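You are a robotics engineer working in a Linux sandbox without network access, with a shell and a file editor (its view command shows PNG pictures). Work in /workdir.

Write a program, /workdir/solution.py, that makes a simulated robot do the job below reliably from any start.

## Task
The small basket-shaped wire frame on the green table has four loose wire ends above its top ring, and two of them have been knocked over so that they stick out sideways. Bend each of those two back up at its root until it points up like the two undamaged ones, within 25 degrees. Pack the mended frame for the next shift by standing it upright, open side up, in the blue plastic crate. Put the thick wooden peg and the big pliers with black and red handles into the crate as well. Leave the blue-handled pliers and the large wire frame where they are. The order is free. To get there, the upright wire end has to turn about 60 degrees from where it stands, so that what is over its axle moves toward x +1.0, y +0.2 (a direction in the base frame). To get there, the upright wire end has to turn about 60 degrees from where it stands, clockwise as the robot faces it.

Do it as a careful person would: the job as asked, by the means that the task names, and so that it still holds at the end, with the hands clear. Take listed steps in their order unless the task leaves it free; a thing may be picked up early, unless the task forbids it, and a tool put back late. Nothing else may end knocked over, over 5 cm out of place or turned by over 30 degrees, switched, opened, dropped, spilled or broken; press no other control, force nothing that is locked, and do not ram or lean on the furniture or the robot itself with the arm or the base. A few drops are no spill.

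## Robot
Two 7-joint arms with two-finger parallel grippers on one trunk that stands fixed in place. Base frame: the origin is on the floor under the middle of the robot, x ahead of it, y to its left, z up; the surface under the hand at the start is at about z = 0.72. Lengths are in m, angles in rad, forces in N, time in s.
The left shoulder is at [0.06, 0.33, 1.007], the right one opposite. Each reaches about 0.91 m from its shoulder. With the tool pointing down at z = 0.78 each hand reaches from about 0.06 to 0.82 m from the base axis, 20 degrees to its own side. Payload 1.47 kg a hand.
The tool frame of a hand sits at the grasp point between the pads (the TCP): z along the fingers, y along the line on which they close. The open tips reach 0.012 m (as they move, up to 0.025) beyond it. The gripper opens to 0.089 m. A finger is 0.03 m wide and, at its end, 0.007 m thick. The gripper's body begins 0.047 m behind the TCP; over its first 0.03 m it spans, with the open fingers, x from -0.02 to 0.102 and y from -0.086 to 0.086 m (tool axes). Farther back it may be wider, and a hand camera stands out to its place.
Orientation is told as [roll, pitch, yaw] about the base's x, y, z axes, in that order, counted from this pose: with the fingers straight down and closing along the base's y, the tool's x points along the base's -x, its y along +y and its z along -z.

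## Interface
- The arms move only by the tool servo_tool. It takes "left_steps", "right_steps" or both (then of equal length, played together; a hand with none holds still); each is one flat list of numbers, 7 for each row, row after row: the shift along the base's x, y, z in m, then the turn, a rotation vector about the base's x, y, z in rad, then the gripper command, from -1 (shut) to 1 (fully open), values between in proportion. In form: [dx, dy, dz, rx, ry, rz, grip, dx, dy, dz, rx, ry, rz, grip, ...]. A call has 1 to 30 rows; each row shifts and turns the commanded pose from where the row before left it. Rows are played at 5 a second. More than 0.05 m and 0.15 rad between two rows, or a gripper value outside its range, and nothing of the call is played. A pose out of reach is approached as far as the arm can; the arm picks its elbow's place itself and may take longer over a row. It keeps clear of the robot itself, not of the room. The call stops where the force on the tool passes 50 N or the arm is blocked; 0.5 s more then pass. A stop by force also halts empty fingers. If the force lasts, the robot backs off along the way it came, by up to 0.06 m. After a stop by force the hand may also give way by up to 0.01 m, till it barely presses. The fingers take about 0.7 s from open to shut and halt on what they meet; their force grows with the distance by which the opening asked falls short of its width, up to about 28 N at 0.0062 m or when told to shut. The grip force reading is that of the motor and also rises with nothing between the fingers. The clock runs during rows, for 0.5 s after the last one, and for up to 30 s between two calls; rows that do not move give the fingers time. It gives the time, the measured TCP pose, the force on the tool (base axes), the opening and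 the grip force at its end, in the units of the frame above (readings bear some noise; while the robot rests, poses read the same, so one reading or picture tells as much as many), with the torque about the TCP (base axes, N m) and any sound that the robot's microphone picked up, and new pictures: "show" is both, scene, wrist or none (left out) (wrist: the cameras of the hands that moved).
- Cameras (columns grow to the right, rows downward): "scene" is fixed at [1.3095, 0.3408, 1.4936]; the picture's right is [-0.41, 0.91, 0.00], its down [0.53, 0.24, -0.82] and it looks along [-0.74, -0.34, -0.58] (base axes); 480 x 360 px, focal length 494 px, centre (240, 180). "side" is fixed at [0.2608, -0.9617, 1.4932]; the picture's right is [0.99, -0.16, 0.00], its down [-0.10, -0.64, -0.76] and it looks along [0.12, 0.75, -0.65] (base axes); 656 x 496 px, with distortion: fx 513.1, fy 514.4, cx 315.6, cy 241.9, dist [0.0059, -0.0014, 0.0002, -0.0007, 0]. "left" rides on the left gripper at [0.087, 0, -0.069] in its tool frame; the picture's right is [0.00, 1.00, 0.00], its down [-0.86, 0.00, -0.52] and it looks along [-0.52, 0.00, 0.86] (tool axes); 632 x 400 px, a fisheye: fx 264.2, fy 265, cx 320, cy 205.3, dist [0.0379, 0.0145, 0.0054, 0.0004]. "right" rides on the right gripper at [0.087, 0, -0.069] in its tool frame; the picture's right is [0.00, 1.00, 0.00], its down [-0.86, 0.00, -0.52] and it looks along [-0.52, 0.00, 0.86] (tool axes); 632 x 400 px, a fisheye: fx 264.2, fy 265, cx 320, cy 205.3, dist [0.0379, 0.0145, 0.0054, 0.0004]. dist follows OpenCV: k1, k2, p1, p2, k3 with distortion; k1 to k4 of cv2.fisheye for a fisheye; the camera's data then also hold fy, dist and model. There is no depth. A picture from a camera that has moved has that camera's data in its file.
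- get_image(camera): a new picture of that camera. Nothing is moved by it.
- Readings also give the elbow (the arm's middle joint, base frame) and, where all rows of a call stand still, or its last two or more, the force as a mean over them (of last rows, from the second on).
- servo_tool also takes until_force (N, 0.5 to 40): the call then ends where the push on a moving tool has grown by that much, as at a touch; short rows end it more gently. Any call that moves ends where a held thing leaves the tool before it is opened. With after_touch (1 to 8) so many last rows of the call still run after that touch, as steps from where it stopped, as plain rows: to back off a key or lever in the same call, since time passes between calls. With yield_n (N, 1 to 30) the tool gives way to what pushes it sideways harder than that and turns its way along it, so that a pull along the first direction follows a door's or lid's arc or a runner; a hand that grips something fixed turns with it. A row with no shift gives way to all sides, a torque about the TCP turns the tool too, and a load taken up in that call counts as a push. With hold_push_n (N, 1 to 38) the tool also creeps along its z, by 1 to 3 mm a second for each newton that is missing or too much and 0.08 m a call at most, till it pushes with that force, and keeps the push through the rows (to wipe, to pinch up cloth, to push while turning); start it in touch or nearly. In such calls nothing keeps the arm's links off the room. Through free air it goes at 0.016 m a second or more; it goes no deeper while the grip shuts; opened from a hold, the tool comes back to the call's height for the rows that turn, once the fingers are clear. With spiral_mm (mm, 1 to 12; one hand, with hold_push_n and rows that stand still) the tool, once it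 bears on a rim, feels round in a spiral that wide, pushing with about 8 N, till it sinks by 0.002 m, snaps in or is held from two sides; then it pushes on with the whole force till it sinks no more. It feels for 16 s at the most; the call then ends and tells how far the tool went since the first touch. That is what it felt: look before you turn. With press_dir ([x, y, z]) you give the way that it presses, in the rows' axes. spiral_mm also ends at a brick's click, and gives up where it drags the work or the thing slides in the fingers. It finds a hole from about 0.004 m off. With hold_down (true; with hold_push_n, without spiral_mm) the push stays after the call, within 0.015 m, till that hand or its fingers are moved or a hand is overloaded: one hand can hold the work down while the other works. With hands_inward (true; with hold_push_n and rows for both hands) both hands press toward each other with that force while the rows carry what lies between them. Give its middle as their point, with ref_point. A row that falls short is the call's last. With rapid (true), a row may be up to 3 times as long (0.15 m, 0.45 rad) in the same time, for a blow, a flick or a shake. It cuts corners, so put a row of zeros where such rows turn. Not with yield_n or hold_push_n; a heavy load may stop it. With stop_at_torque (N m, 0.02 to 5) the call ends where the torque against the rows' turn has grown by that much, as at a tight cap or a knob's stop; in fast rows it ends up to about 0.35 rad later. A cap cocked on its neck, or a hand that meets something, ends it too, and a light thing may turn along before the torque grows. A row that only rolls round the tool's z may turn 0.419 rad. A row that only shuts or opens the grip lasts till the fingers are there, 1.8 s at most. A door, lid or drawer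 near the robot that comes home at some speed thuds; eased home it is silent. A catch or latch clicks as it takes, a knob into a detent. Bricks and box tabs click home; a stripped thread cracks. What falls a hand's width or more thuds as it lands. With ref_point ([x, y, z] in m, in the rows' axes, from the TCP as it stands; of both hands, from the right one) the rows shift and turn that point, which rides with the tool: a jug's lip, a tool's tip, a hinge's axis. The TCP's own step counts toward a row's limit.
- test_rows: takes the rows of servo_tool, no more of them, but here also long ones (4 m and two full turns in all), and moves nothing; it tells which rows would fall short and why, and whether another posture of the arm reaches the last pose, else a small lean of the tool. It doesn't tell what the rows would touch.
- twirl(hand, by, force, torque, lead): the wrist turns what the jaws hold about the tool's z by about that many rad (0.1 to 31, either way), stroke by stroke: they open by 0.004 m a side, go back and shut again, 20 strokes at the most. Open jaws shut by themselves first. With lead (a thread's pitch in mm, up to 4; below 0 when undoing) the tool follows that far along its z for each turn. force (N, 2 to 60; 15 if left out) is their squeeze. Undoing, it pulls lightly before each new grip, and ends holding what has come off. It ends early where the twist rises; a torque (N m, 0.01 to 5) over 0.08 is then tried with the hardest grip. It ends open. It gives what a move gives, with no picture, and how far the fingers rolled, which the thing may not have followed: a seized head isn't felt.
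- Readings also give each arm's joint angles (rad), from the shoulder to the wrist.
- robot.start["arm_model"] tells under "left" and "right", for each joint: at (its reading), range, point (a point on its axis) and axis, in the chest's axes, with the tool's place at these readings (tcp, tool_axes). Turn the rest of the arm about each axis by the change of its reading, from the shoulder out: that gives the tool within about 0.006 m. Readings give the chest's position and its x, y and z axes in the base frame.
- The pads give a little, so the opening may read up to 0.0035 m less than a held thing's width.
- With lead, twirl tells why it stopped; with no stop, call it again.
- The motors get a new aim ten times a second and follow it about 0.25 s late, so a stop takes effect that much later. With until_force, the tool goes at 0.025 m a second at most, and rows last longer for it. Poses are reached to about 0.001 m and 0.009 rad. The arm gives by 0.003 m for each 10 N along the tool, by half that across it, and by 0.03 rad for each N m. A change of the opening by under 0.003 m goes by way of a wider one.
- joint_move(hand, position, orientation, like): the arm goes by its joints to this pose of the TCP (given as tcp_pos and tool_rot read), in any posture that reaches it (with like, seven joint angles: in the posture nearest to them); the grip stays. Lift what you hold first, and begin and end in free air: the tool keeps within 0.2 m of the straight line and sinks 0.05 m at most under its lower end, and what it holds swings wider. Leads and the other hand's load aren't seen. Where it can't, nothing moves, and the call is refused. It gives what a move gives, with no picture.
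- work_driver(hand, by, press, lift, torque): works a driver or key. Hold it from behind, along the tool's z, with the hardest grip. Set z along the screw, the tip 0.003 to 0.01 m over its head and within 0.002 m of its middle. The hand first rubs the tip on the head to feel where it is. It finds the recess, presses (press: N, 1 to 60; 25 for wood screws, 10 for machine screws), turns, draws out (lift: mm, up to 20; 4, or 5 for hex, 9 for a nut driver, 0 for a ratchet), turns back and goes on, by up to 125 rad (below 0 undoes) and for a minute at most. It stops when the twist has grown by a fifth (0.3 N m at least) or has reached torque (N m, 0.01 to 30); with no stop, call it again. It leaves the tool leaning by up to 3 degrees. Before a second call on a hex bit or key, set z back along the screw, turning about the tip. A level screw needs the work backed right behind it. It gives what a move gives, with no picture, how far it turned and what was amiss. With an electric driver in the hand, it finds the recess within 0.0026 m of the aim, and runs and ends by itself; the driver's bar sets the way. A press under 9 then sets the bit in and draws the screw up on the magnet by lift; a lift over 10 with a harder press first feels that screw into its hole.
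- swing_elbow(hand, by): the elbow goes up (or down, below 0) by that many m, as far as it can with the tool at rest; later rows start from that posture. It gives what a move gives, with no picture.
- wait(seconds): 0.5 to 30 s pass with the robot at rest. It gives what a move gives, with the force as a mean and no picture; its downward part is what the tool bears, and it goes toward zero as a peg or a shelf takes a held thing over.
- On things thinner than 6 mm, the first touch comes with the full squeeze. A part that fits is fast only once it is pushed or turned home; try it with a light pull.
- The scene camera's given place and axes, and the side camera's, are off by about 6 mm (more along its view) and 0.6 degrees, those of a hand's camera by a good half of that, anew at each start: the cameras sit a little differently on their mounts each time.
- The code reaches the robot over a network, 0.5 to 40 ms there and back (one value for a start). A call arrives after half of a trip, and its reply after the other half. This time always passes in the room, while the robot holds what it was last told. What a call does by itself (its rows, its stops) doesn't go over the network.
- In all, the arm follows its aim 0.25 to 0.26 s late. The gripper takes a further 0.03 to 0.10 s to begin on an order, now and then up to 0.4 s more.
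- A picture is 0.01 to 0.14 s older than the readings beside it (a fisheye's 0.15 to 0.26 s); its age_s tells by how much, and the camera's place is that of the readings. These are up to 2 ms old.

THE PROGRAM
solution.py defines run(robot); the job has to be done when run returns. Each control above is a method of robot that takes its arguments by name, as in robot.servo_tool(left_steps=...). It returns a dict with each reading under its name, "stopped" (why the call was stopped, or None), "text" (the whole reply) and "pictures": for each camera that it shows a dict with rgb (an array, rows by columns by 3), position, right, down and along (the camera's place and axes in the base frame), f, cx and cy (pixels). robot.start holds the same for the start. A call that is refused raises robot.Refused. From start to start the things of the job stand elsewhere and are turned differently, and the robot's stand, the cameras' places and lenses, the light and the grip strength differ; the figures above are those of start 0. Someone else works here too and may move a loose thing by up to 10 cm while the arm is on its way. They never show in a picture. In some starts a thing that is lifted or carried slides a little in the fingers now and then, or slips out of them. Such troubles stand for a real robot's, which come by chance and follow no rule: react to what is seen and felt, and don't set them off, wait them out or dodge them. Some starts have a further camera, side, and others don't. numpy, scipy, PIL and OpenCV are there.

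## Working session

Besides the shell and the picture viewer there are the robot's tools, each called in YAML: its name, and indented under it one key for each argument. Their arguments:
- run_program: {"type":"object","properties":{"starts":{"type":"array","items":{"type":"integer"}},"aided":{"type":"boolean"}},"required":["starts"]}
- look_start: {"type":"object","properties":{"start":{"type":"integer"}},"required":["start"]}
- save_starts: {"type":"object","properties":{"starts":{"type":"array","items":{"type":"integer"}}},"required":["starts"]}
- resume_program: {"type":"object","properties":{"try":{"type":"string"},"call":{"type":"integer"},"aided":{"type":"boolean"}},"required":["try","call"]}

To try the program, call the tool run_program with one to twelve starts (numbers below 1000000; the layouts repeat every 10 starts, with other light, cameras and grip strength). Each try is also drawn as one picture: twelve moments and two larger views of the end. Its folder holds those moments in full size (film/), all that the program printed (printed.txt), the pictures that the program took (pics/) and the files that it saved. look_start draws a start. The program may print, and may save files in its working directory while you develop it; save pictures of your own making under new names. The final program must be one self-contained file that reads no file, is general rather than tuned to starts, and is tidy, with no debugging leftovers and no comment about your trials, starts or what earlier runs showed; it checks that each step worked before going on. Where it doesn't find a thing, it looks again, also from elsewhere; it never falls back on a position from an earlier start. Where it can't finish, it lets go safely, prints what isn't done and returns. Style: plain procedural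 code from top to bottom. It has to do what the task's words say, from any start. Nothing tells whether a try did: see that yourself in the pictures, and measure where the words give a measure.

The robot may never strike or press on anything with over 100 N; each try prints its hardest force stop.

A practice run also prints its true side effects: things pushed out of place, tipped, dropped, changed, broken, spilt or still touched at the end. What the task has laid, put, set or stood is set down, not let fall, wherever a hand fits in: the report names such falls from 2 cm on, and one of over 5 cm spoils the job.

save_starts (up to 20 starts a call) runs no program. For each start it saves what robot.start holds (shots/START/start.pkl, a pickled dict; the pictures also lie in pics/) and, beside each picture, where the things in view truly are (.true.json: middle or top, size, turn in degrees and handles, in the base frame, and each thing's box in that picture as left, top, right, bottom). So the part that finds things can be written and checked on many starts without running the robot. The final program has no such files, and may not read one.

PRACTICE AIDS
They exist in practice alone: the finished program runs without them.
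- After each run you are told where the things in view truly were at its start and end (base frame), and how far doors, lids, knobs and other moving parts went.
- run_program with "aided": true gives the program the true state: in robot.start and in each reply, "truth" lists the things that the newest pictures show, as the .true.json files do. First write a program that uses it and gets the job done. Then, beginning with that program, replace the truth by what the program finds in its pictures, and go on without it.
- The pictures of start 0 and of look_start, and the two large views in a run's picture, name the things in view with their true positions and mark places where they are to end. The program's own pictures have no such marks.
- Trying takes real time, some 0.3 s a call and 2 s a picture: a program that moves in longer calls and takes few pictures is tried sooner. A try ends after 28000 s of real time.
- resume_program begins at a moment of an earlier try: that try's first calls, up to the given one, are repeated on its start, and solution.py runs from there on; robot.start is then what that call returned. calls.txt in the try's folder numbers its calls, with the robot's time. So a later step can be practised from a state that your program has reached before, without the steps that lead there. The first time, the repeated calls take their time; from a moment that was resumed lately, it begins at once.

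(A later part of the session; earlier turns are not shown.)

View /workdir/v/m.png

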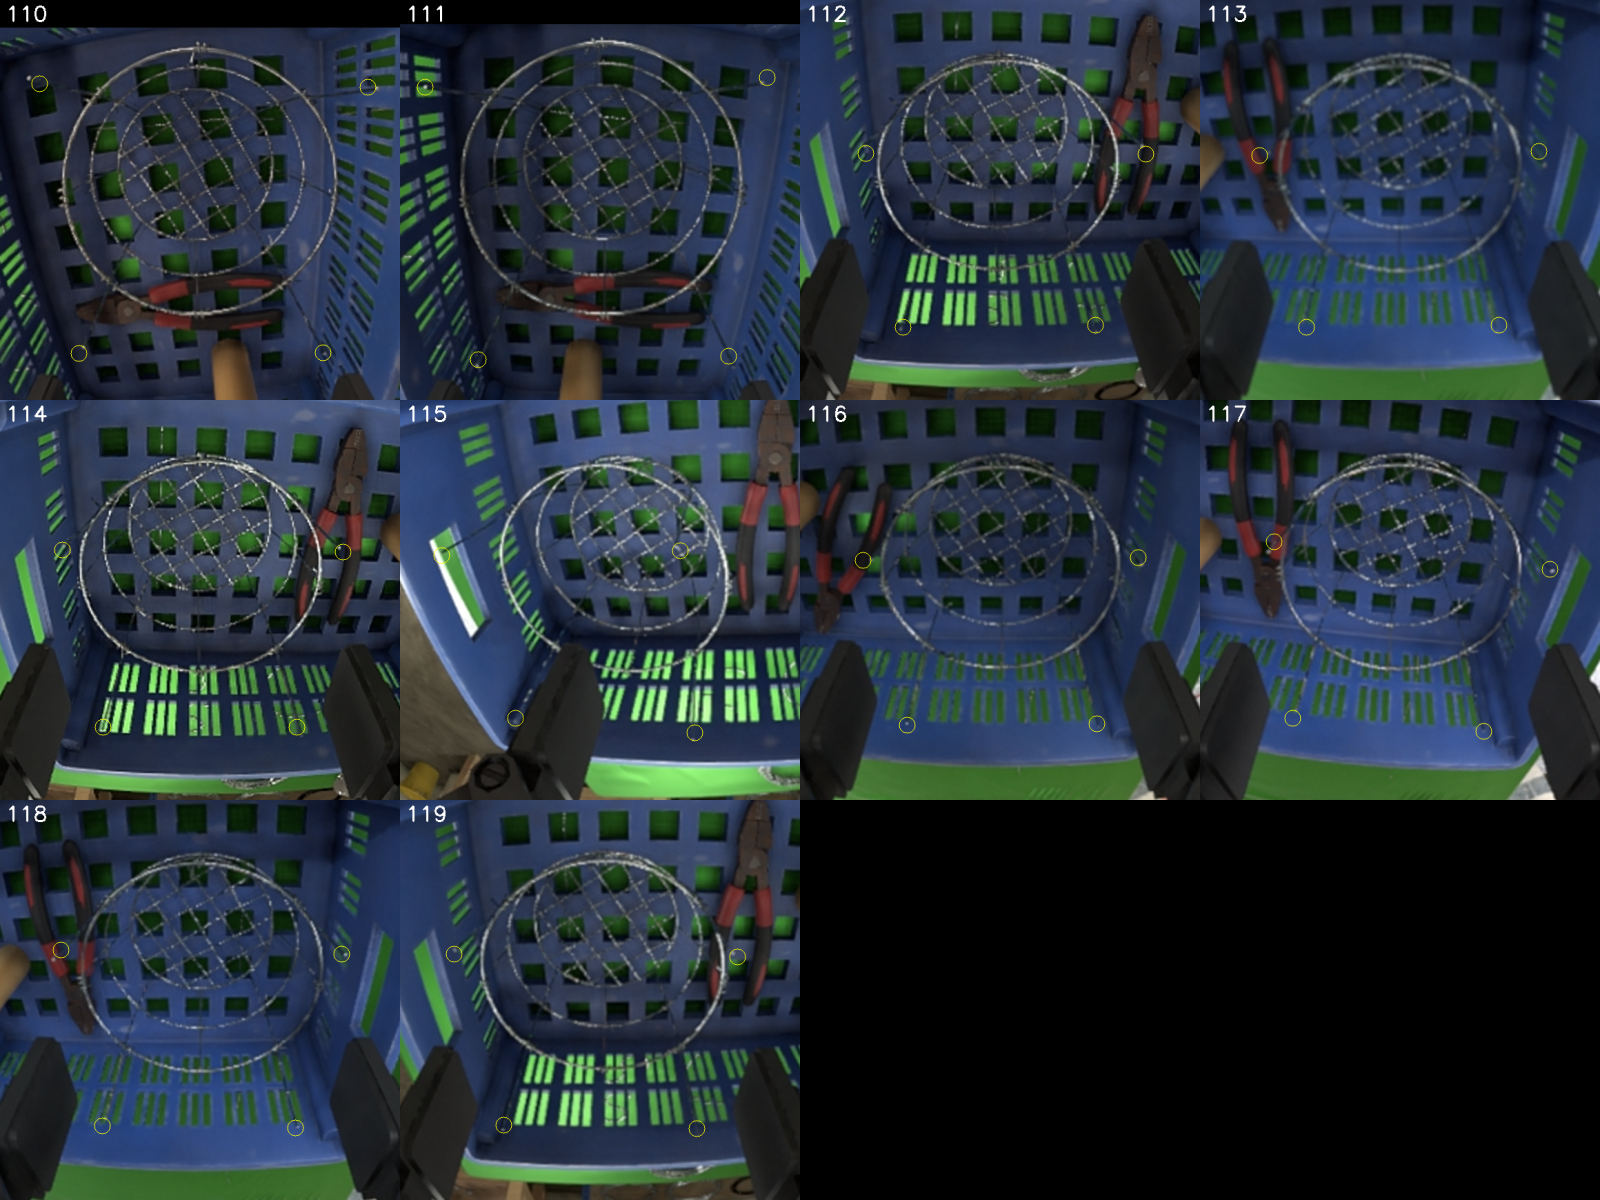

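```bash
cd /workdir && cat chk2.py; for s in 110 111 112 116 119; do echo "== $s"; cat runs/052_start$s/printed.txt; done; ls runs/052_start110
```

```text
import sys
sys.argv=[sys.argv[0],'none']+sys.argv[1:]
src=open('/workdir/chk.py').read().split('tiles=[]')[0]; exec(src)
d='/workdir/runs/'+sys.argv[2]
ps=sorted(glob.glob(d+'/pics/*_*.png')); tiles=[]; 
for p in ps:
    if not re.search('_(left|right).png',p): continue
    pic,place=load(p)
    if not .97<place[2]<1.0: continue
    for fl in (.72,.733):
        f=S.find_rings(pic,np.array([*place[:2],fl]),0.2,fl)
        if f['score']>.6: break
    if f['score']<.6: continue
    yaw,leans,sure=S.find_ends([(pic,f['foot'])])
    print(os.path.basename(p),np.round(f['foot'],3),'yaw %.0f'%np.degrees(yaw),np.round(np.degrees(leans)).astype(int),'%.2f'%sure)
    tiles.append((p,pic,f['foot']))
for k in (2,3,4):
    v=[(a,b) for _,a,b in tiles[-k:]]; y,l,s=S.find_ends(v); print(k,'views',np.round(np.degrees(l)).astype(int),'%.2f'%s)
cv2.imwrite('/workdir/v/m.png',np.hstack([cv2.resize(t[1]['rgb'][:,100:540,::-1],None,fx=1.7,fy=1.7,interpolation=cv2.INTER_CUBIC) for t in tiles[-3:-1]]))
== 110
Trouble: the hand met something on its way to the pliers
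Trouble: the pliers slipped out of the fingers
Trouble: the peg slipped out of the fingers
Trouble: the peg slipped out of the fingers
== 111
Trouble: the pliers slipped out of the fingers
Trouble: the pliers slipped out of the fingers
== 112
Trouble: the pliers slipped out of the fingers
Trouble: the hand met something on its way to the pliers
Trouble: the pliers slipped out of the fingers
== 116
Trouble: the picture does not show the pliers between the fingers
Trouble: the pliers slipped out of the fingers
== 119
Trouble: the picture does not show the pliers between the fingers
calls.txt
film
film.png
pics
printed.txt
solution.py
```

```bash
cd /workdir && python3 chk2.py 052_start110; cp v/m.png v/m110.png; python3 chk2.py 052_start111; cp v/m.png v/m111.png
```

```text
025_left.png [ 0.641 -0.052  0.716] yaw 13 [  4  64  65 -24] 0.00
030_left.png [ 0.639 -0.047  0.716] yaw 13 [-20  65  64   4] 0.04
069_left.png [ 0.615 -0.053  0.716] yaw 79 [-24  64   5   3] 0.00
097_left.png [ 0.614 -0.053  0.717] yaw 79 [-24  64   3   3] 0.00
119_left.png [ 0.614 -0.053  0.717] yaw 28 [ 90  63  23 -19] 0.00
160_left.png [ 0.614 -0.053  0.716] yaw 79 [-24  66   6   3] 0.00
190_left.png [ 0.613 -0.053  0.717] yaw 79 [-24  65   4   3] 0.00
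211_left.png [ 0.613 -0.054  0.717] yaw 80 [64 65  5  3] 0.03
242_left.png [ 0.614 -0.053  0.716] yaw 80 [-24  63   4   4] 0.00
265_left.png [ 0.613 -0.056  0.717] yaw 79 [ 76  65 -20   2] 0.05
300_left.png [ 0.615 -0.052  0.716] yaw 80 [65 64  4  1] 0.01
305_left.png [ 0.618 -0.054  0.717] yaw 80 [61 64  4  4] 0.46
332_left.png [ 0.572 -0.2    0.716] yaw 40 [62 63  2 -4] 0.24
337_left.png [ 0.572 -0.204  0.716] yaw 39 [63 64  4  4] 0.01
341_left.png [ 0.568 -0.2    0.716] yaw 40 [ 48  64 -28   4] 0.01
365_left.png [ 0.572 -0.201  0.716] yaw 39 [ 63   5   4 -14] 0.10
370_left.png [ 0.572 -0.204  0.716] yaw 39 [ 63   2   4 -36] 0.12
374_left.png [ 0.568 -0.201  0.716] yaw 39 [ 68   2 -24   4] 0.01
392_left.png [ 0.573 -0.206  0.716] yaw 38 [  6   3   4 -34] 0.10
397_left.png [ 0.573 -0.202  0.716] yaw 38 [ 6  3  1 -5] 0.06
401_left.png [ 0.569 -0.202  0.716] yaw 39 [  4   3 -26   3] 0.02
406_left.png [ 0.573 -0.202  0.716] yaw 39 [5 3 4 9] 0.20
411_left.png [ 0.573 -0.206  0.716] yaw 39 [6 2 4 6] 0.02
440_left.png [0.756 0.236 0.728] yaw 39 [  4   2   4 -24] 0.00
444_left.png [0.751 0.24  0.729] yaw 39 [-24   0   6   4] 0.00
496_left.png [0.752 0.236 0.73 ] yaw 38 [-24   4   2 -24] 0.00
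504_left.png [0.756 0.236 0.729] yaw 39 [  4   2   6 -24] 0.00
509_left.png [0.752 0.24  0.728] yaw 38 [-24   2  25   4] 0.00
513_left.png [0.751 0.236 0.729] yaw 39 [  4 -36   5   3] 0.01
2 views [ 3  1 15  4] 0.05
3 views [4 1 6 4] 0.22
4 views [4 1 5 4] 0.19
025_left.png [0.638 0.05  0.721] yaw 13 [ 3 61 66  4] 0.01
030_left.png [0.641 0.05  0.72 ] yaw 14 [ 4 66 64  4] 0.20
081_left.png [0.642 0.053 0.718] yaw 77 [-24  90  62  98] 0.00
104_left.png [0.642 0.054 0.717] yaw 1 [-16  98  -2  32] 0.01
141_left.png [0.641 0.05  0.72 ] yaw 14 [ 5 67 64  4] 0.10
145_left.png [0.638 0.049 0.721] yaw 13 [ 4 63 67  4] 0.16
174_left.png [0.61  0.006 0.72 ] yaw 35 [ 4 64 71  3] 0.21
180_left.png [0.613 0.005 0.72 ] yaw 35 [ 5 63 65  4] 0.08
200_left.png [0.608 0.004 0.72 ] yaw 35 [-2 62  2  4] 0.01
205_left.png [0.612 0.004 0.72 ] yaw 35 [ 3 62 -3 10] 0.19
235_left.png [0.613 0.    0.72 ] yaw 5 [ 4  4 62 -3] 0.30
239_left.png [ 0.608 -0.001  0.72 ] yaw 5 [ 4  4 68  2] 0.16
258_left.png [0.61  0.001 0.72 ] yaw 4 [4 5 4 2] 0.18
263_left.png [0.606 0.    0.72 ] yaw 4 [4 4 4 2] 0.25
267_left.png [0.606 0.001 0.72 ] yaw 4 [4 1 4 2] 0.15
271_left.png [0.611 0.001 0.72 ] yaw 5 [4 2 3 2] 0.25
301_left.png [0.752 0.373 0.733] yaw 47 [-24   3   4   2] 0.00
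305_left.png [0.75  0.369 0.733] yaw 48 [  4  -2   7 -24] 0.00
369_left.png [0.749 0.373 0.735] yaw 48 [-24   4   7 -24] 0.00
378_left.png [0.752 0.373 0.734] yaw 47 [-24   4   2   2] 0.00
382_left.png [0.75  0.369 0.733] yaw 47 [  4  -1   3 -24] 0.00
386_left.png [0.749 0.372 0.734] yaw 48 [  6 -36   7  -1] 0.01
2 views [  3 -36   4  -1] 0.09
3 views [3 3 3 3] 0.17
4 views [3 4 4 3] 0.16
```

View /workdir/runs/052_start110/film.png

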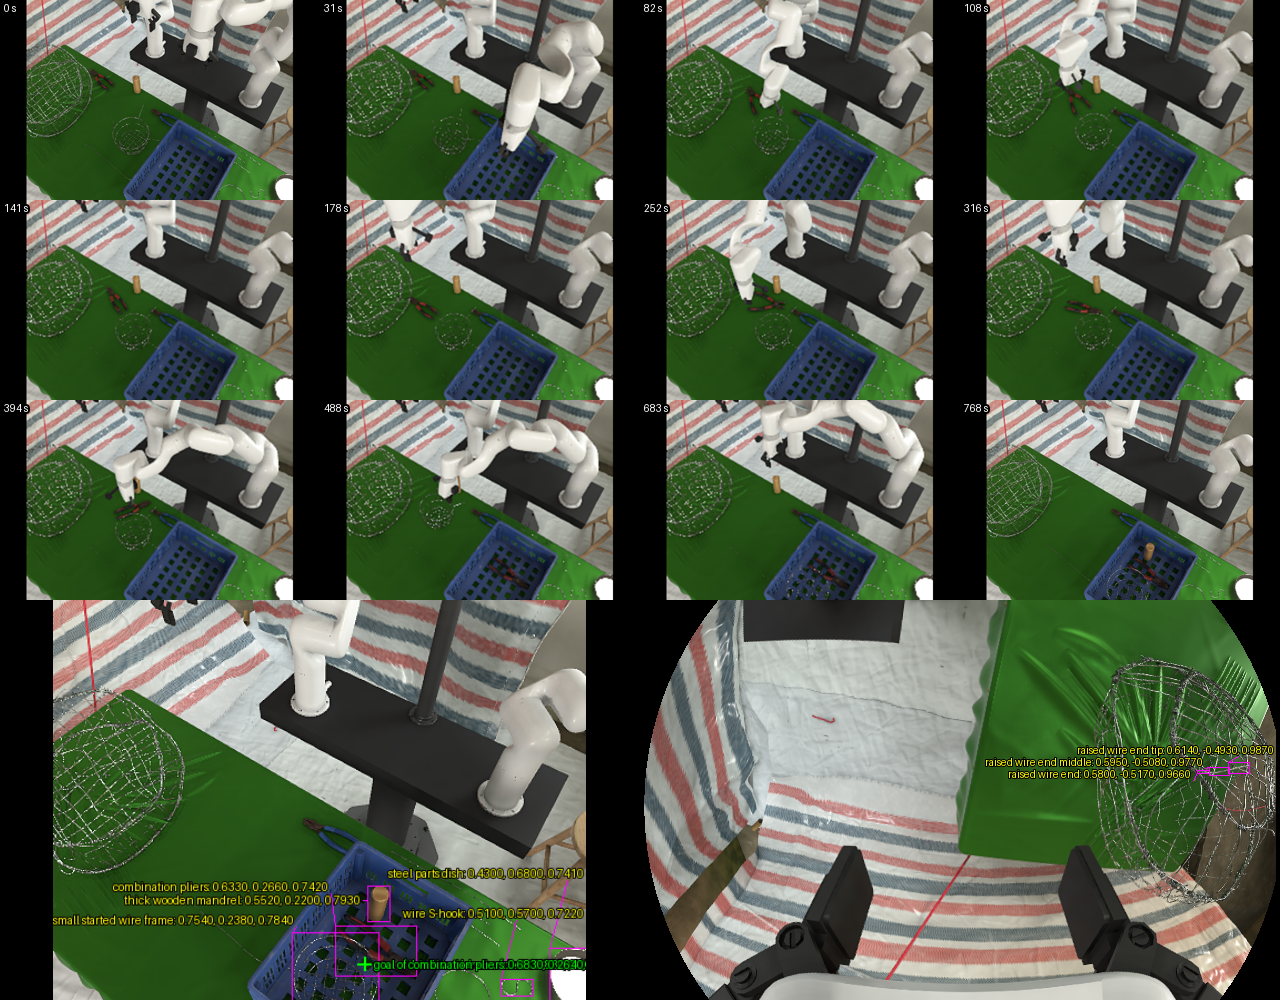

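View /workdir/runs/052_start116/film.png

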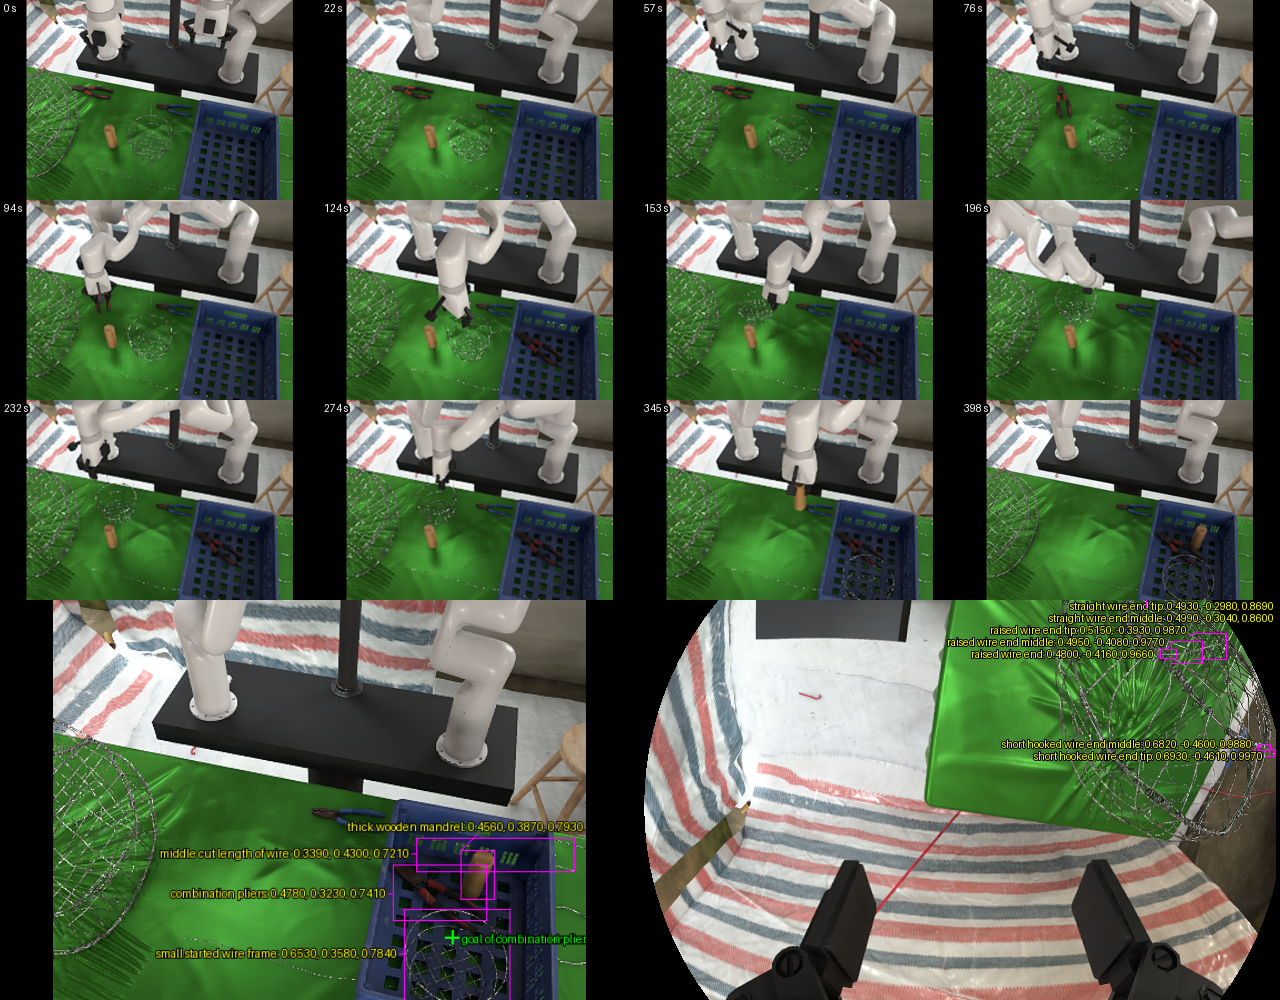

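```bash
cd /workdir && cat p4_job.py | sed -n 1,420p
```

```text
# ---------------------------------------------------------------- looking

FINDERS = {"frame": find_rings, "peg": find_peg, "pliers": find_pliers}
ENOUGH = {"crate": 0.9, "big frame": 0.35, "frame": 0.6, "peg": 0.7, "pliers": 0.62}
MIDDLE, EXTENT, CELL = np.array([0.55, 0.0, TABLE]), np.array([0.4, 0.8]), 0.005
# Where a hand looks out from: x, y to its own side, z, yaw to its own side.
LOOKOUTS = ((0.5, 0.0, 1.12, 0.0), (0.42, 0.42, 1.15, 0.5), (0.45, 0.2, 1.15, 1.57), (0.32, 0.5, 1.15, 2.2),
            (0.64, 0.15, 1.1, 0.3), (0.3, 0.05, 1.1, 0.0))


def hands():
    """The hand on the crate's side, and the other one."""
    return ("right", "left") if "crate" in SEEN and SEEN["crate"]["at"][1] < 0 else ("left", "right")


def use(robot, hand):
    """Get the other arm out of the way, and this one ready."""
    other = "left" if hand == "right" else "right"
    unwind(robot, other)
    park(robot, other)
    unwind(robot, hand)


def look(robot, hand):
    """Take a picture with a hand's camera; one with a clear view of the table votes on where the cloth is bare."""
    NOW.update(robot.wait(seconds=0.5))   # a picture is older than the readings
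    pose = pose_now(hand)
    pic = robot.get_image(camera=hand)["pictures"][hand]
    pic = prepare(pic, pose[:3], axes_of(pose), NOW[hand + "_grip_width"])
    if hand in HELD and HELD[hand][0] == "frame":   # its wires would cut up the crate's outline
        pic["blue"] = cv2.morphologyEx(pic["blue"], cv2.MORPH_CLOSE, np.ones((21, 21), np.uint8))
    elif hand in HELD:
        load = project(pic, pose[:3] + load_points(hand) @ axes_of(pose).T)
        cv2.fillConvexPoly(pic["valid"], cv2.convexHull(load.astype(np.int32)), 0)
    elif pose[2] > 0.96 and not in_crate(pose[:3]):
        pixels = project(pic, CLOTH["grid"])
        bare, shown = (ndimage.minimum_filter(sample(layer, pixels), 5) > 0.5
                       for layer in (pic["green"] * (ndimage.maximum_filter(pic["ridge"], 3) < 0.06), pic["valid"]))
        CLOTH["votes"] += (bare - 0.3 * shown) / np.sum((CLOTH["grid"] - pic["position"]) ** 2, -1)
    return pic


def look_out(robot, hand, lookout):
    x, y, z, yaw = lookout
    use(robot, hand)
    travel(robot, hand, make_pose((x, SIDE[hand] * y, z), SIDE[hand] * yaw), exact=False)
    return look(robot, hand)


def look_down(robot, hand, at, z, yaws, short=0.0, tried=()):
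    """Look from over a place (or short of it), as far as the arm reaches and with a yaw not yet tried if it can.

    Gives the picture and the yaw.
    """
    inward = (shoulder(hand) - at) * (1, 1, 0)
    inward /= np.linalg.norm(inward)
    options = []
    for yaw, pull, rise in itertools.product(yaws, np.arange(0, 0.3, 0.03), (0, 0.04, 0.1)):
        place = (at[0], at[1], z + rise) + pull * inward - short * heading(yaw)
        cost = 0.1 * (pull + rise) + 0.1 * sum(np.cos(yaw - old) > 0.6 for old in tried)
        options.append(([make_pose(place, yaw)], cost, None))
    pose = first_reachable(robot, ranked(hand, options, hand_points(OPEN), wanted=0.04))["poses"][0]
    travel(robot, hand, pose, exact=False)
    return look(robot, hand), pose[3]


def floor_at(point):
    return TABLE + CRATE_FLOOR * in_crate(point)


def find(name, pic, centre, half):
    """The peg, the pliers or the small frame near a place in a picture, or None."""
    thing = FINDERS[name](pic, centre, half, floor_at(centre))
    if thing["score"] > 0.3 and floor_at(thing["at"]) != thing["at"][2]:
        thing = FINDERS[name](pic, thing["at"], 0.04, floor_at(thing["at"]))
    if thing["score"] < ENOUGH[name]:
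        return None
    if name == "frame":
        thing["yaw"], thing["leans"], thing["sure"] = find_ends([(pic, thing["foot"])])
    return thing


def survey(robot):
    """Find roughly where everything is."""
    for lookout, hand in [(LOOKOUTS[0], "left"), (LOOKOUTS[1], "right"), *itertools.product(LOOKOUTS, SIDE)]:
        pic = look_out(robot, hand, lookout)
        found = {name: find(name, pic, MIDDLE, EXTENT) for name in FINDERS if name not in SEEN}
        if "crate" not in SEEN:
            found["crate"] = find_crate(pic)
        elif "big frame" not in SEEN and hand == hands()[1]:
            found["big frame"] = find_big_frame(pic, found.get("pliers", SEEN.get("pliers")))
        SEEN.update({name: thing for name, thing in found.items() if thing and thing["score"] >= ENOUGH[name]})
        if len(SEEN) == len(ENOUGH):
            break
    if "crate" not in SEEN:
        raise Lost("no picture shows the crate")
    locate_crate(robot)
    for name in ("frame", "peg"):
        if name in SEEN:
            locate(robot, name)
    return True


def search(robot, name, doubted=None):
    """Look for a lost thing from all lookouts; a place that is doubted counts only if there is no other."""
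    found = None
    for hand, lookout in itertools.product(hands(), LOOKOUTS):
        found = find(name, look_out(robot, hand, lookout), MIDDLE, EXTENT) or found
        if found and (doubted is None or apart(found["at"], doubted) > 0.06):
            break
    if not found:
        raise Lost(f"no picture shows the {name}")
    return found


def locate_crate(robot):
    """Measure the crate from two opposite sides, so that the camera's errors cancel."""
    hand, fits, tried = hands()[0], [], []
    use(robot, hand)
    for turns in ([1.57, -1.57], [1.57, -1.57], [0.5, -0.5, 2.6, -2.6], [0.5, -0.5, 2.6, -2.6]):
        pic, yaw = look_down(robot, hand, SEEN["crate"]["at"], 1.1, SEEN["crate"]["yaw"] + np.array(turns), 0.0, tried)
        tried.append(yaw)
        crate = find_crate(pic)
        if crate["score"] >= ENOUGH["crate"]:
            fits = [fit for fit in fits if apart(fit["at"], crate["at"]) < 0.035] + [crate]
            SEEN["crate"] = {key: np.mean([fit[key] for fit in fits], 0) for key in crate}
        if len(fits) == 2:
            break
    if not fits:
        raise Lost("the crate could not be measured")


def locate(robot, name):
    """Measure a thing from close by; of the frame also how its wire ends stand, from two to four sides."""
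    guess, tried, views, misses = SEEN.get(name) or search(robot, name), [], [], 0
    for _ in range(10):
        packer, helper = hands()
        near = in_crate(guess["at"]) or apart(guess["at"], shoulder(packer)) < 0.76
        hand = packer if near else helper
        use(robot, hand)
        yaws = guess["yaw"] + np.pi / 4 + circle(4) if name == "frame" else circle(12)
        pic, yaw = look_down(robot, hand, guess["at"], 0.98, yaws, 0.05 * (name == "frame" or misses > 0), tried)
        tried.append(yaw)
        thing = find(name, pic, guess["at"], 0.2)
        if thing is None:
            misses += 1
            if misses == 6:
                break
            if misses == 3:
                guess, tried, views = search(robot, name, guess["at"]), [], []
            continue
        moved = apart(thing["at"], guess["at"])
        guess = SEEN[name] = thing
        CLOTH["taken"] |= gap(CLOTH["grid"], set(SEEN) - {name}) < 0.035
        if moved > (0.02 if views else 0.05):
            tried, views = [], []
        elif name != "frame":
            return
        else:
            views.append((pic, thing["foot"]))
            thing["at"][:2] = np.mean([foot[:2] for _, foot in views], 0)
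            thing["yaw"], thing["leans"], thing["sure"] = find_ends(views)
            if len(views) == 4 or (len(views) > 1 and thing["sure"] > 0.1):
                return
    raise Lost(f"the {name} could not be measured")


def confirm(robot, hand, name):
    """Make sure that a thing still is where it was measured; give the small shift that this picture suggests."""
    thing = SEEN[name]
    again = FINDERS[name](look(robot, hand), thing["at"], 0.04, thing["at"][2])
    if (again["score"] < ENOUGH[name] - 0.3 or apart(again["at"], thing["at"]) > 0.02
            or abs(np.sin(again.get("yaw", thing["yaw"]) - thing["yaw"])) > 0.15):
        raise Failed(f"the picture no longer shows the {name} in place")
    shift = (again["at"] - thing["at"]) * (0.5 if name == "frame" else 1.0)
    if name == "pliers":   # lengthwise, a close view is less sure
        shift -= 0.6 * (shift @ heading(thing["yaw"])) * heading(thing["yaw"])
    thing["at"] = thing["at"] + shift
    return shift


# ---------------------------------------------------------------- ways over the cloth

def table_room():
    """For each point of the table's grid, how far inside the table's edge it lies."""
    parts, _ = ndimage.label(CLOTH["votes"] > 0)
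    cloth = ((parts > 0) & (np.bincount(parts.ravel()) > 200)[parts]).astype(np.uint8)
    if cloth.any():
        cv2.fillConvexPoly(cloth, cv2.convexHull(cv2.findNonZero(cloth)), 1)
    return ndimage.distance_transform_edt(np.pad(cloth, 1))[1:-1, 1:-1] * CELL


def bare_room():
    """For each point of the table's grid, how far the cloth is bare around it, but for the things of the job."""
    parts, _ = ndimage.label((CLOTH["votes"] <= 0) & ~CLOTH["taken"])
    bare = (parts == 0) | (np.bincount(parts.ravel()) < 80)[parts]
    return np.minimum(ndimage.distance_transform_edt(bare) * CELL, table_room())


def on_cloth(values, points):
    """The values of the table's grid under some points."""
    return ndimage.map_coordinates(values, np.moveaxis((points - CLOTH["grid"][0, 0])[..., :2] / CELL, -1, 0), order=0)


def passing_tolls(hand, poses, load, opening):
    """What it costs to pass each of some poses with the pliers low over the table; the first pose is the start.

    A toll of 1 bars a pose that lacks room or reach, or is near the table's edge, more so than the start.
    """
    body, inside = placed(poses, load), table_room()
    room = clearance(poses, hand_points(opening), ("pliers",))
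    spare = for_hand(hand, poses[::-1])[1][::-1]
    edge = on_cloth(inside, body.mean(1))
    bulge = gap(body, set(SEEN) - {"big frame"})   # the pliers fit a little way under it
    others = gap(body, ("pliers", "big frame")).min(1)
    clutter = (on_cloth(bare_room(), body) == 0) & (on_cloth(inside, body) > 0) & (bulge > 0.02)
    tolls = 0.1 * np.maximum(0.02 - room, 0) + 0.1 * np.maximum(0.04 - edge, 0) + 0.2 * clutter.mean(1)
    for have, wanted in ((room, 0.012), (spare, 0.006), (edge, 0.03), (bulge.min(1), -0.015), (others, 0.03)):
        tolls[have < min(have[0], wanted) - 0.002] = 1
    return tolls


def level_way(hand, start, load, opening, turns, end_costs):
    """Poses that take the pliers through narrow places, over a grid of turns and shifts; none if it's best to stay.

    The way goes where the tolls on it and the end_costs of its last pose add up to the least.
    """
    shifts = np.pad(plane((0, 0), (0.2, 0.6), 0.02, 0), ((0, 0), (0, 0), (0, 3)))
    poses = np.array([[*start[:3], start[3] + turn, *turned(turn * UP)[:2, :2] @ start[4:]] + shifts for turn in turns])
    shape, steps = poses.shape[:-1], 0.001 * np.linalg.norm(np.indices((3, 3, 3)) - 1, axis=0)
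    tolls = np.reshape([passing_tolls(hand, np.vstack([start, *layer]), load, opening)[1:] for layer in poses], shape)
    effort = np.where(np.abs(poses - start).max(-1) < 1e-6, -0.008, 1.0)
    for _ in range(60):
        onward = ndimage.grey_erosion(np.maximum(effort, 0), structure=-steps, mode="nearest")
        effort = np.minimum(effort, onward + tolls)
    cell, way = np.unravel_index(np.argmin(effort.ravel() + end_costs(poses.reshape(-1, 6))), shape), []
    while effort[cell] > 0:
        way.insert(0, poses[cell])
        around = np.pad(effort, 1, constant_values=1)[tuple(slice(i, i + 3) for i in cell)] + steps + (steps == 0)
        cell = tuple(np.add(cell, np.unravel_index(around.argmin(), around.shape)) - 1)
    return way


def drag_way(hand, start):
    """Poses by which a hand slides the pliers over the table to a freer place; none if it gets to no such place."""
    load = (outline("pliers", SEEN["pliers"]) - start[:3]) @ axes_of(start)

    def cramped(poses):
        body = placed(poses, load)
        middle = body.mean(1)
        lacks = (0.13 - np.minimum(*(gap(middle + rise * UP, ("pliers",)) for rise in (0, 0.1))),
                 0.05 - gap(body, ("pliers", "big frame")).min(1),
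                 0.07 - on_cloth(table_room(), middle),
                 0.28 - apart(middle.T, shoulder(hand)))
        return (np.maximum(lacks, 0).sum(0) + 0.05 * np.mean(on_cloth(bare_room(), body) == 0, 1)
                + 0.1 * apart(middle.T, shoulder(hands()[0])))
    return level_way(hand, shifted(start, 0.003 * UP), load, 0.036, [0.0], cramped)


# ---------------------------------------------------------------- picking up

def pliers_pinch(pliers, place, side, flip, along=0.0, across=0.0):
    """The pose that pinches a part of the pliers with the fingertips on the table, leaning along and across it."""
    u, v, slope = place
    middle = laid(opened([u, side * v], pliers["spread"]), pliers["at"] + 0.009 * UP, pliers["yaw"])
    yaw = pliers["yaw"] + side * (slope - pliers["spread"] / 2)
    roll = turned(across * heading(yaw))
    axes = roll @ axes_of(make_pose(middle, yaw + flip, along, yaw))
    depth = np.abs(axes[2]) @ (0.015, 0.025, 0.0245)
    return poses_of([middle + (depth - 0.009) / np.cos(across) * roll[:, 2]], axes[None])[0]


def grasp_options(grip, thing):
    """Poses that grip a thing, with their costs."""
    at, yaw = thing["at"], thing["yaw"]
    if grip == "ring":
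        return [(make_pose(at + (RING_R - 0.002) * heading(azimuth) + (RING_H - 0.013) * UP,
                           azimuth + side * np.pi / 2, np.radians(8), azimuth), 0)
                for azimuth in yaw + np.pi / 4 + circle(4) for side in (-1, 1)]
    if grip in ("both handles", "neck"):   # where the pliers balance, fingertips on the table; or to shut them first
        along, height = (-0.019, 0.02) if grip == "both handles" else (0.02, 0.023)
        return [(make_pose(laid([along, 0], at + height * UP, yaw), yaw + flip), 0.001 * flip) for flip in (0, np.pi)]
    if grip == "one handle":
        return [(pliers_pinch(thing, HANDLE[0], side, flip), 0.001 * flip) for side in (-1, 1) for flip in (0, np.pi)]
    if grip in DRAGS:
        parts = [(HEAD, 0, 0)] if grip == "drag head" else itertools.product(HANDLE, (-1, 1), (0, -0.3, 0.3))
        return [(pliers_pinch(thing, place, side, flip, along, across), 0.01 * abs(along) + 0.03 * abs(across))
                for (place, side, across), flip, along in itertools.product(parts, (0, np.pi), 0.3 * np.arange(-2, 3))]
    if thing["standing"]:
        leans, aside = ((0, -0.2), 0.0) if grip == "straight" else ((0.26, -0.26, 0.52, -0.52), 0.013)
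        return [(make_pose(at + 0.096 * UP + aside * lean * heading(turn), turn, lean, turn), 0.025 * abs(lean))
                for turn in circle(24) for lean in leans]
    alongs = [0.0] if grip == "straight" else [0.015, 0.03]
    return [(make_pose(laid([along, 0], at + 0.028 * UP, end), end + flip, 10 * along, end), 0.2 * along)
            for along in alongs for end in (yaw, yaw + np.pi) for flip in (0, np.pi)]


def grasp_choices(name):
    """The room asked for, the hand and the grip, in the order of liking."""
    thing, nearer = SEEN[name], sorted(SIDE, key=lambda hand: apart(SEEN[name]["at"], shoulder(hand)))
    drags = list(itertools.product(nearer, DRAGS)) if name == "pliers" and not seen_in_crate(name) else []
    if name != "pliers":
        takes = [*itertools.product(hands(), ["ring"] if name == "frame" else ["straight", "aslant"])]
    elif thing["spread"] > 0.15:
        takes = [*itertools.product(hands(), ["neck"]), *drags, *itertools.product(hands(), ["one handle"])]
    else:
        takes = [*itertools.product(hands(), ["both handles", "one handle"]), *drags]
    # The large frame is rounder than it is taken to be, so a hand may feel its way in closer to it.
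    return [*itertools.product((0.008, 0.002, -0.005), takes), *itertools.product((-0.018, -0.035), drags)]


def plan_grasp(robot, name):
    """The best way to grip a thing, with the hand on the crate's side if that has room for it.

    Its poses are above the thing, just over it and on it; its label is the grip.
    """
    skip = ("basket",) if name == "frame" else (name,)
    for least, (hand, grip) in grasp_choices(name):
        options, points = [], hand_points(GRIPS[grip][0])
        for pose, cost in grasp_options(grip, SEEN[name]):
            back = UP if name == "frame" else -axes_of(pose)[:, 2]
            options.append(([shifted(pose, by * back) for by in (0.09, 0.03, 0.0)], cost, grip))
        plans = [plan for plan in ranked(hand, options, points, skip) if plan["room"] > least]
        if grip in DRAGS:
            plans = [plan for plan in plans if clearance(plan["poses"], points, (name, "big frame")).min() > -0.005]
            plans = list(itertools.islice((plan for plan in plans[:6] if drag_way(hand, plan["poses"][-1])), 2))
        if plans:
            use(robot, hand)
            plan = first_reachable(robot, plans, needed=False)
            if plan:
                above = plan["poses"][0]
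                asides = [([shifted(above, 0.03 * heading(a))], 0.005, None) for a in circle(12)] + [([above], 0, None)]
                plan["poses"][0] = ranked(hand, asides, hand_points(OPEN), skip, wanted=0.02)[0]["poses"][0]
                return plan
    raise Failed(f"neither hand gets at the {name}")


def pick(robot, name):
    """Pick a thing up; pliers are only pressed shut if they gape, or slid away if there is no room to take them."""
    plan = plan_grasp(robot, name)
    hand, (above, over, on), (opening, least, most) = plan["hand"], plan["poses"], GRIPS[plan["label"]]
    travel(robot, hand, above)
    shift = confirm(robot, hand, name)
    over, on = shifted(over, shift), shifted(on, shift)
    set_fingers(robot, hand, opening)
    if glide(robot, hand, [over], until_force=6) or glide(robot, hand, [on], 0.003, until_force=5):
        if pose_now(hand)[2] > on[2] + 0.005:
            SNAGS.append(on)
            raise Failed(f"the hand met something on its way to the {name}")
    if name == "frame":
        confirm(robot, hand, name)
    if name == "pliers" and pliers_shown(look(robot, hand), SEEN[name]) < 0.65:
        raise Failed("the picture does not show the pliers between the fingers")
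    if plan["label"] in DRAGS:   # a leaning hand gets lower once its fingers are nearly shut
        set_fingers(robot, hand, most)
        glide(robot, hand, [backed(pose_now(hand), -0.012)], 0.001, until_force=3)
    else:
        set_fingers(robot, hand, *np.arange(opening - 0.008, least, -0.008))
    width = set_fingers(robot, hand, 0.0)
    if plan["label"] != "neck" and not least < width < most:
        raise Failed(f"the fingers missed the {name}")
    if plan["label"] in DRAGS:
        glide(robot, hand, drag_way(hand, pose_now(hand)), 0.03, until_force=12)
        SEEN[name]["at"][:2] += (pose_now(hand) - on)[:2]
    if plan["label"] in ("neck", *DRAGS):
        get_clear(robot)
        return
    HELD[hand] = name, SEEN.pop(name), pose_now(hand), width
    move(robot, hand, on + (over - on) * LIFT / (over - on)[2], 0.008, exact=False)


# ---------------------------------------------------------------- putting down

def carried_to(hand, at, turn):
    """The hand's pose that sets what it holds at a place, turned about the vertical."""
    _, thing, pose, _ = HELD[hand]
    spin = turned(turn * UP)
    return np.array([*(at + spin @ (pose[:3] - thing["at"])), pose[3] + turn, *(spin[:2, :2] @ pose[4:])])


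def crate_spots(hand):
    """Places in the crate, turns and costs: peg in a near corner, frame at the far end, pliers across between them."""
    name, thing, pose, _ = HELD[hand]
    crate = SEEN["crate"]
    if name == "pliers":
        best = (-0.06 - 0.07 * thing["spread"], 0)
        places = plane(best, (0.036, 0.018), 0.006, 0)
        turns = crate["yaw"] - thing["yaw"] + np.array([np.pi / 2, -np.pi / 2])
    elif name == "frame":
        places, best = plane((0.03, 0), (0.06, 0.03), 0.01, 0), (0.075, 0)
        turns = crate["yaw"] - pose[3] + circle(8)
    elif thing["standing"]:
        places, best = plane((-0.07, 0), (0.07, 0.09), 0.01, 0), (-0.13, 0.04)
        turns = crate["yaw"] - pose[3] + circle(4)
    else:
        places, best = plane((-0.05, 0), (0.06, 0.06), 0.01, 0), (-0.11, 0)
        turns = crate["yaw"] - thing["yaw"] + circle(4)
    weights = (0.7, 0.5) if name == "peg" and not seen_in_crate("pliers") else (0.3, 0.02)
    floor = crate["at"] + CRATE_FLOOR * UP
    return [(laid((u, v), floor, crate["yaw"]), turn, np.abs((u - best[0], abs(v) - best[1])) @ weights)
            for u, v, _ in places.reshape(-1, 3) for turn in turns]


def table_spots(name, thing):
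    """Free places on the table that both hands reach, with turns and costs, best first."""
    room = bare_room()
    places = CLOTH["grid"][::4, ::4][room[::4, ::4] > 0.03]
    beyond = np.maximum(*(apart(places.T, shoulder(hand)) for hand in SIDE)) - (0.76 if name == "frame" else 0.7)
    places, beyond, spots = places[beyond < 0], beyond[beyond < 0], []
    for turn in wrap(circle(18)) if name != "peg" or not thing["standing"] else [0.0]:
        points = places[:, None] + (outline(name, thing) - thing["at"])[::2] @ turned(turn * UP).T
        free = on_cloth(room, points[:, points[0, :, 2] < TABLE + 0.06]).min(1)
        clear = np.min([gap(points + rise * UP, (name,)).min(1) for rise in (0, 0.1, 0.125)], 0)
        costs = (0.5 * np.maximum(0.1 - free, 0) + 0.5 * np.maximum(0.08 - clear, 0)
                 + 0.2 * np.maximum(beyond + 0.04, 0) + 0.02 * np.linalg.norm(places - thing["at"], axis=1)
                 + 0.005 * abs(turn) * (name == "pliers"))
        fits = np.minimum(free, clear) > (0.012 if name == "frame" else 0.022)
        spots += [(at, turn, cost) for at, cost in zip(places[fits], costs[fits])]
```

```bash
cd /workdir && cut -c1-170 runs/052_start116/calls.txt | sed -n 40,100p
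```

```text
40 59.5 s wait
41 59.5 s get_image
42 61.0 s servo_tool
43 63.9 s servo_tool
44 66.8 s servo_tool
45 67.8 s wait
46 67.8 s get_image
47 70.7 s servo_tool
48 71.4 s servo_tool
49 71.6 s test_rows
50 72.5 s servo_tool
51 73.5 s wait
52 73.5 s get_image
53 75.0 s test_rows
54 76.0 s servo_tool
55 77.0 s wait
56 77.0 s get_image
57 78.3 s test_rows
58 80.7 s servo_tool
59 81.7 s wait
60 81.7 s get_image
61 83.7 s servo_tool
62 86.6 s servo_tool
63 89.3 s servo_tool
64 90.3 s wait
65 90.3 s get_image
66 91.7 s servo_tool
67 92.6 s servo_tool
68 94.5 s servo_tool
69 94.6 s test_rows
70 98.4 s servo_tool
71 101.7 s servo_tool
72 108.9 s servo_tool
73 109.8 s servo_tool
74 111.3 s servo_tool
75 111.5 s test_rows
76 112.2 s servo_tool
77 113.2 s wait
78 113.2 s get_image
79 114.5 s test_rows
80 116.5 s servo_tool
81 117.6 s wait
82 117.6 s get_image
83 117.8 s test_rows
84 120.9 s servo_tool
85 121.9 s wait
86 121.9 s get_image
87 124.4 s test_rows
88 127.5 s servo_tool
89 128.6 s wait
90 128.6 s get_image
91 129.8 s servo_tool
92 132.7 s servo_tool
93 135.4 s servo_tool
94 136.4 s wait
95 136.4 s get_image
96 138.6 s servo_tool
97 139.5 s servo_tool
98 141.6 s servo_tool
99 141.7 s test_rows
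100 144.3 s servo_tool
```

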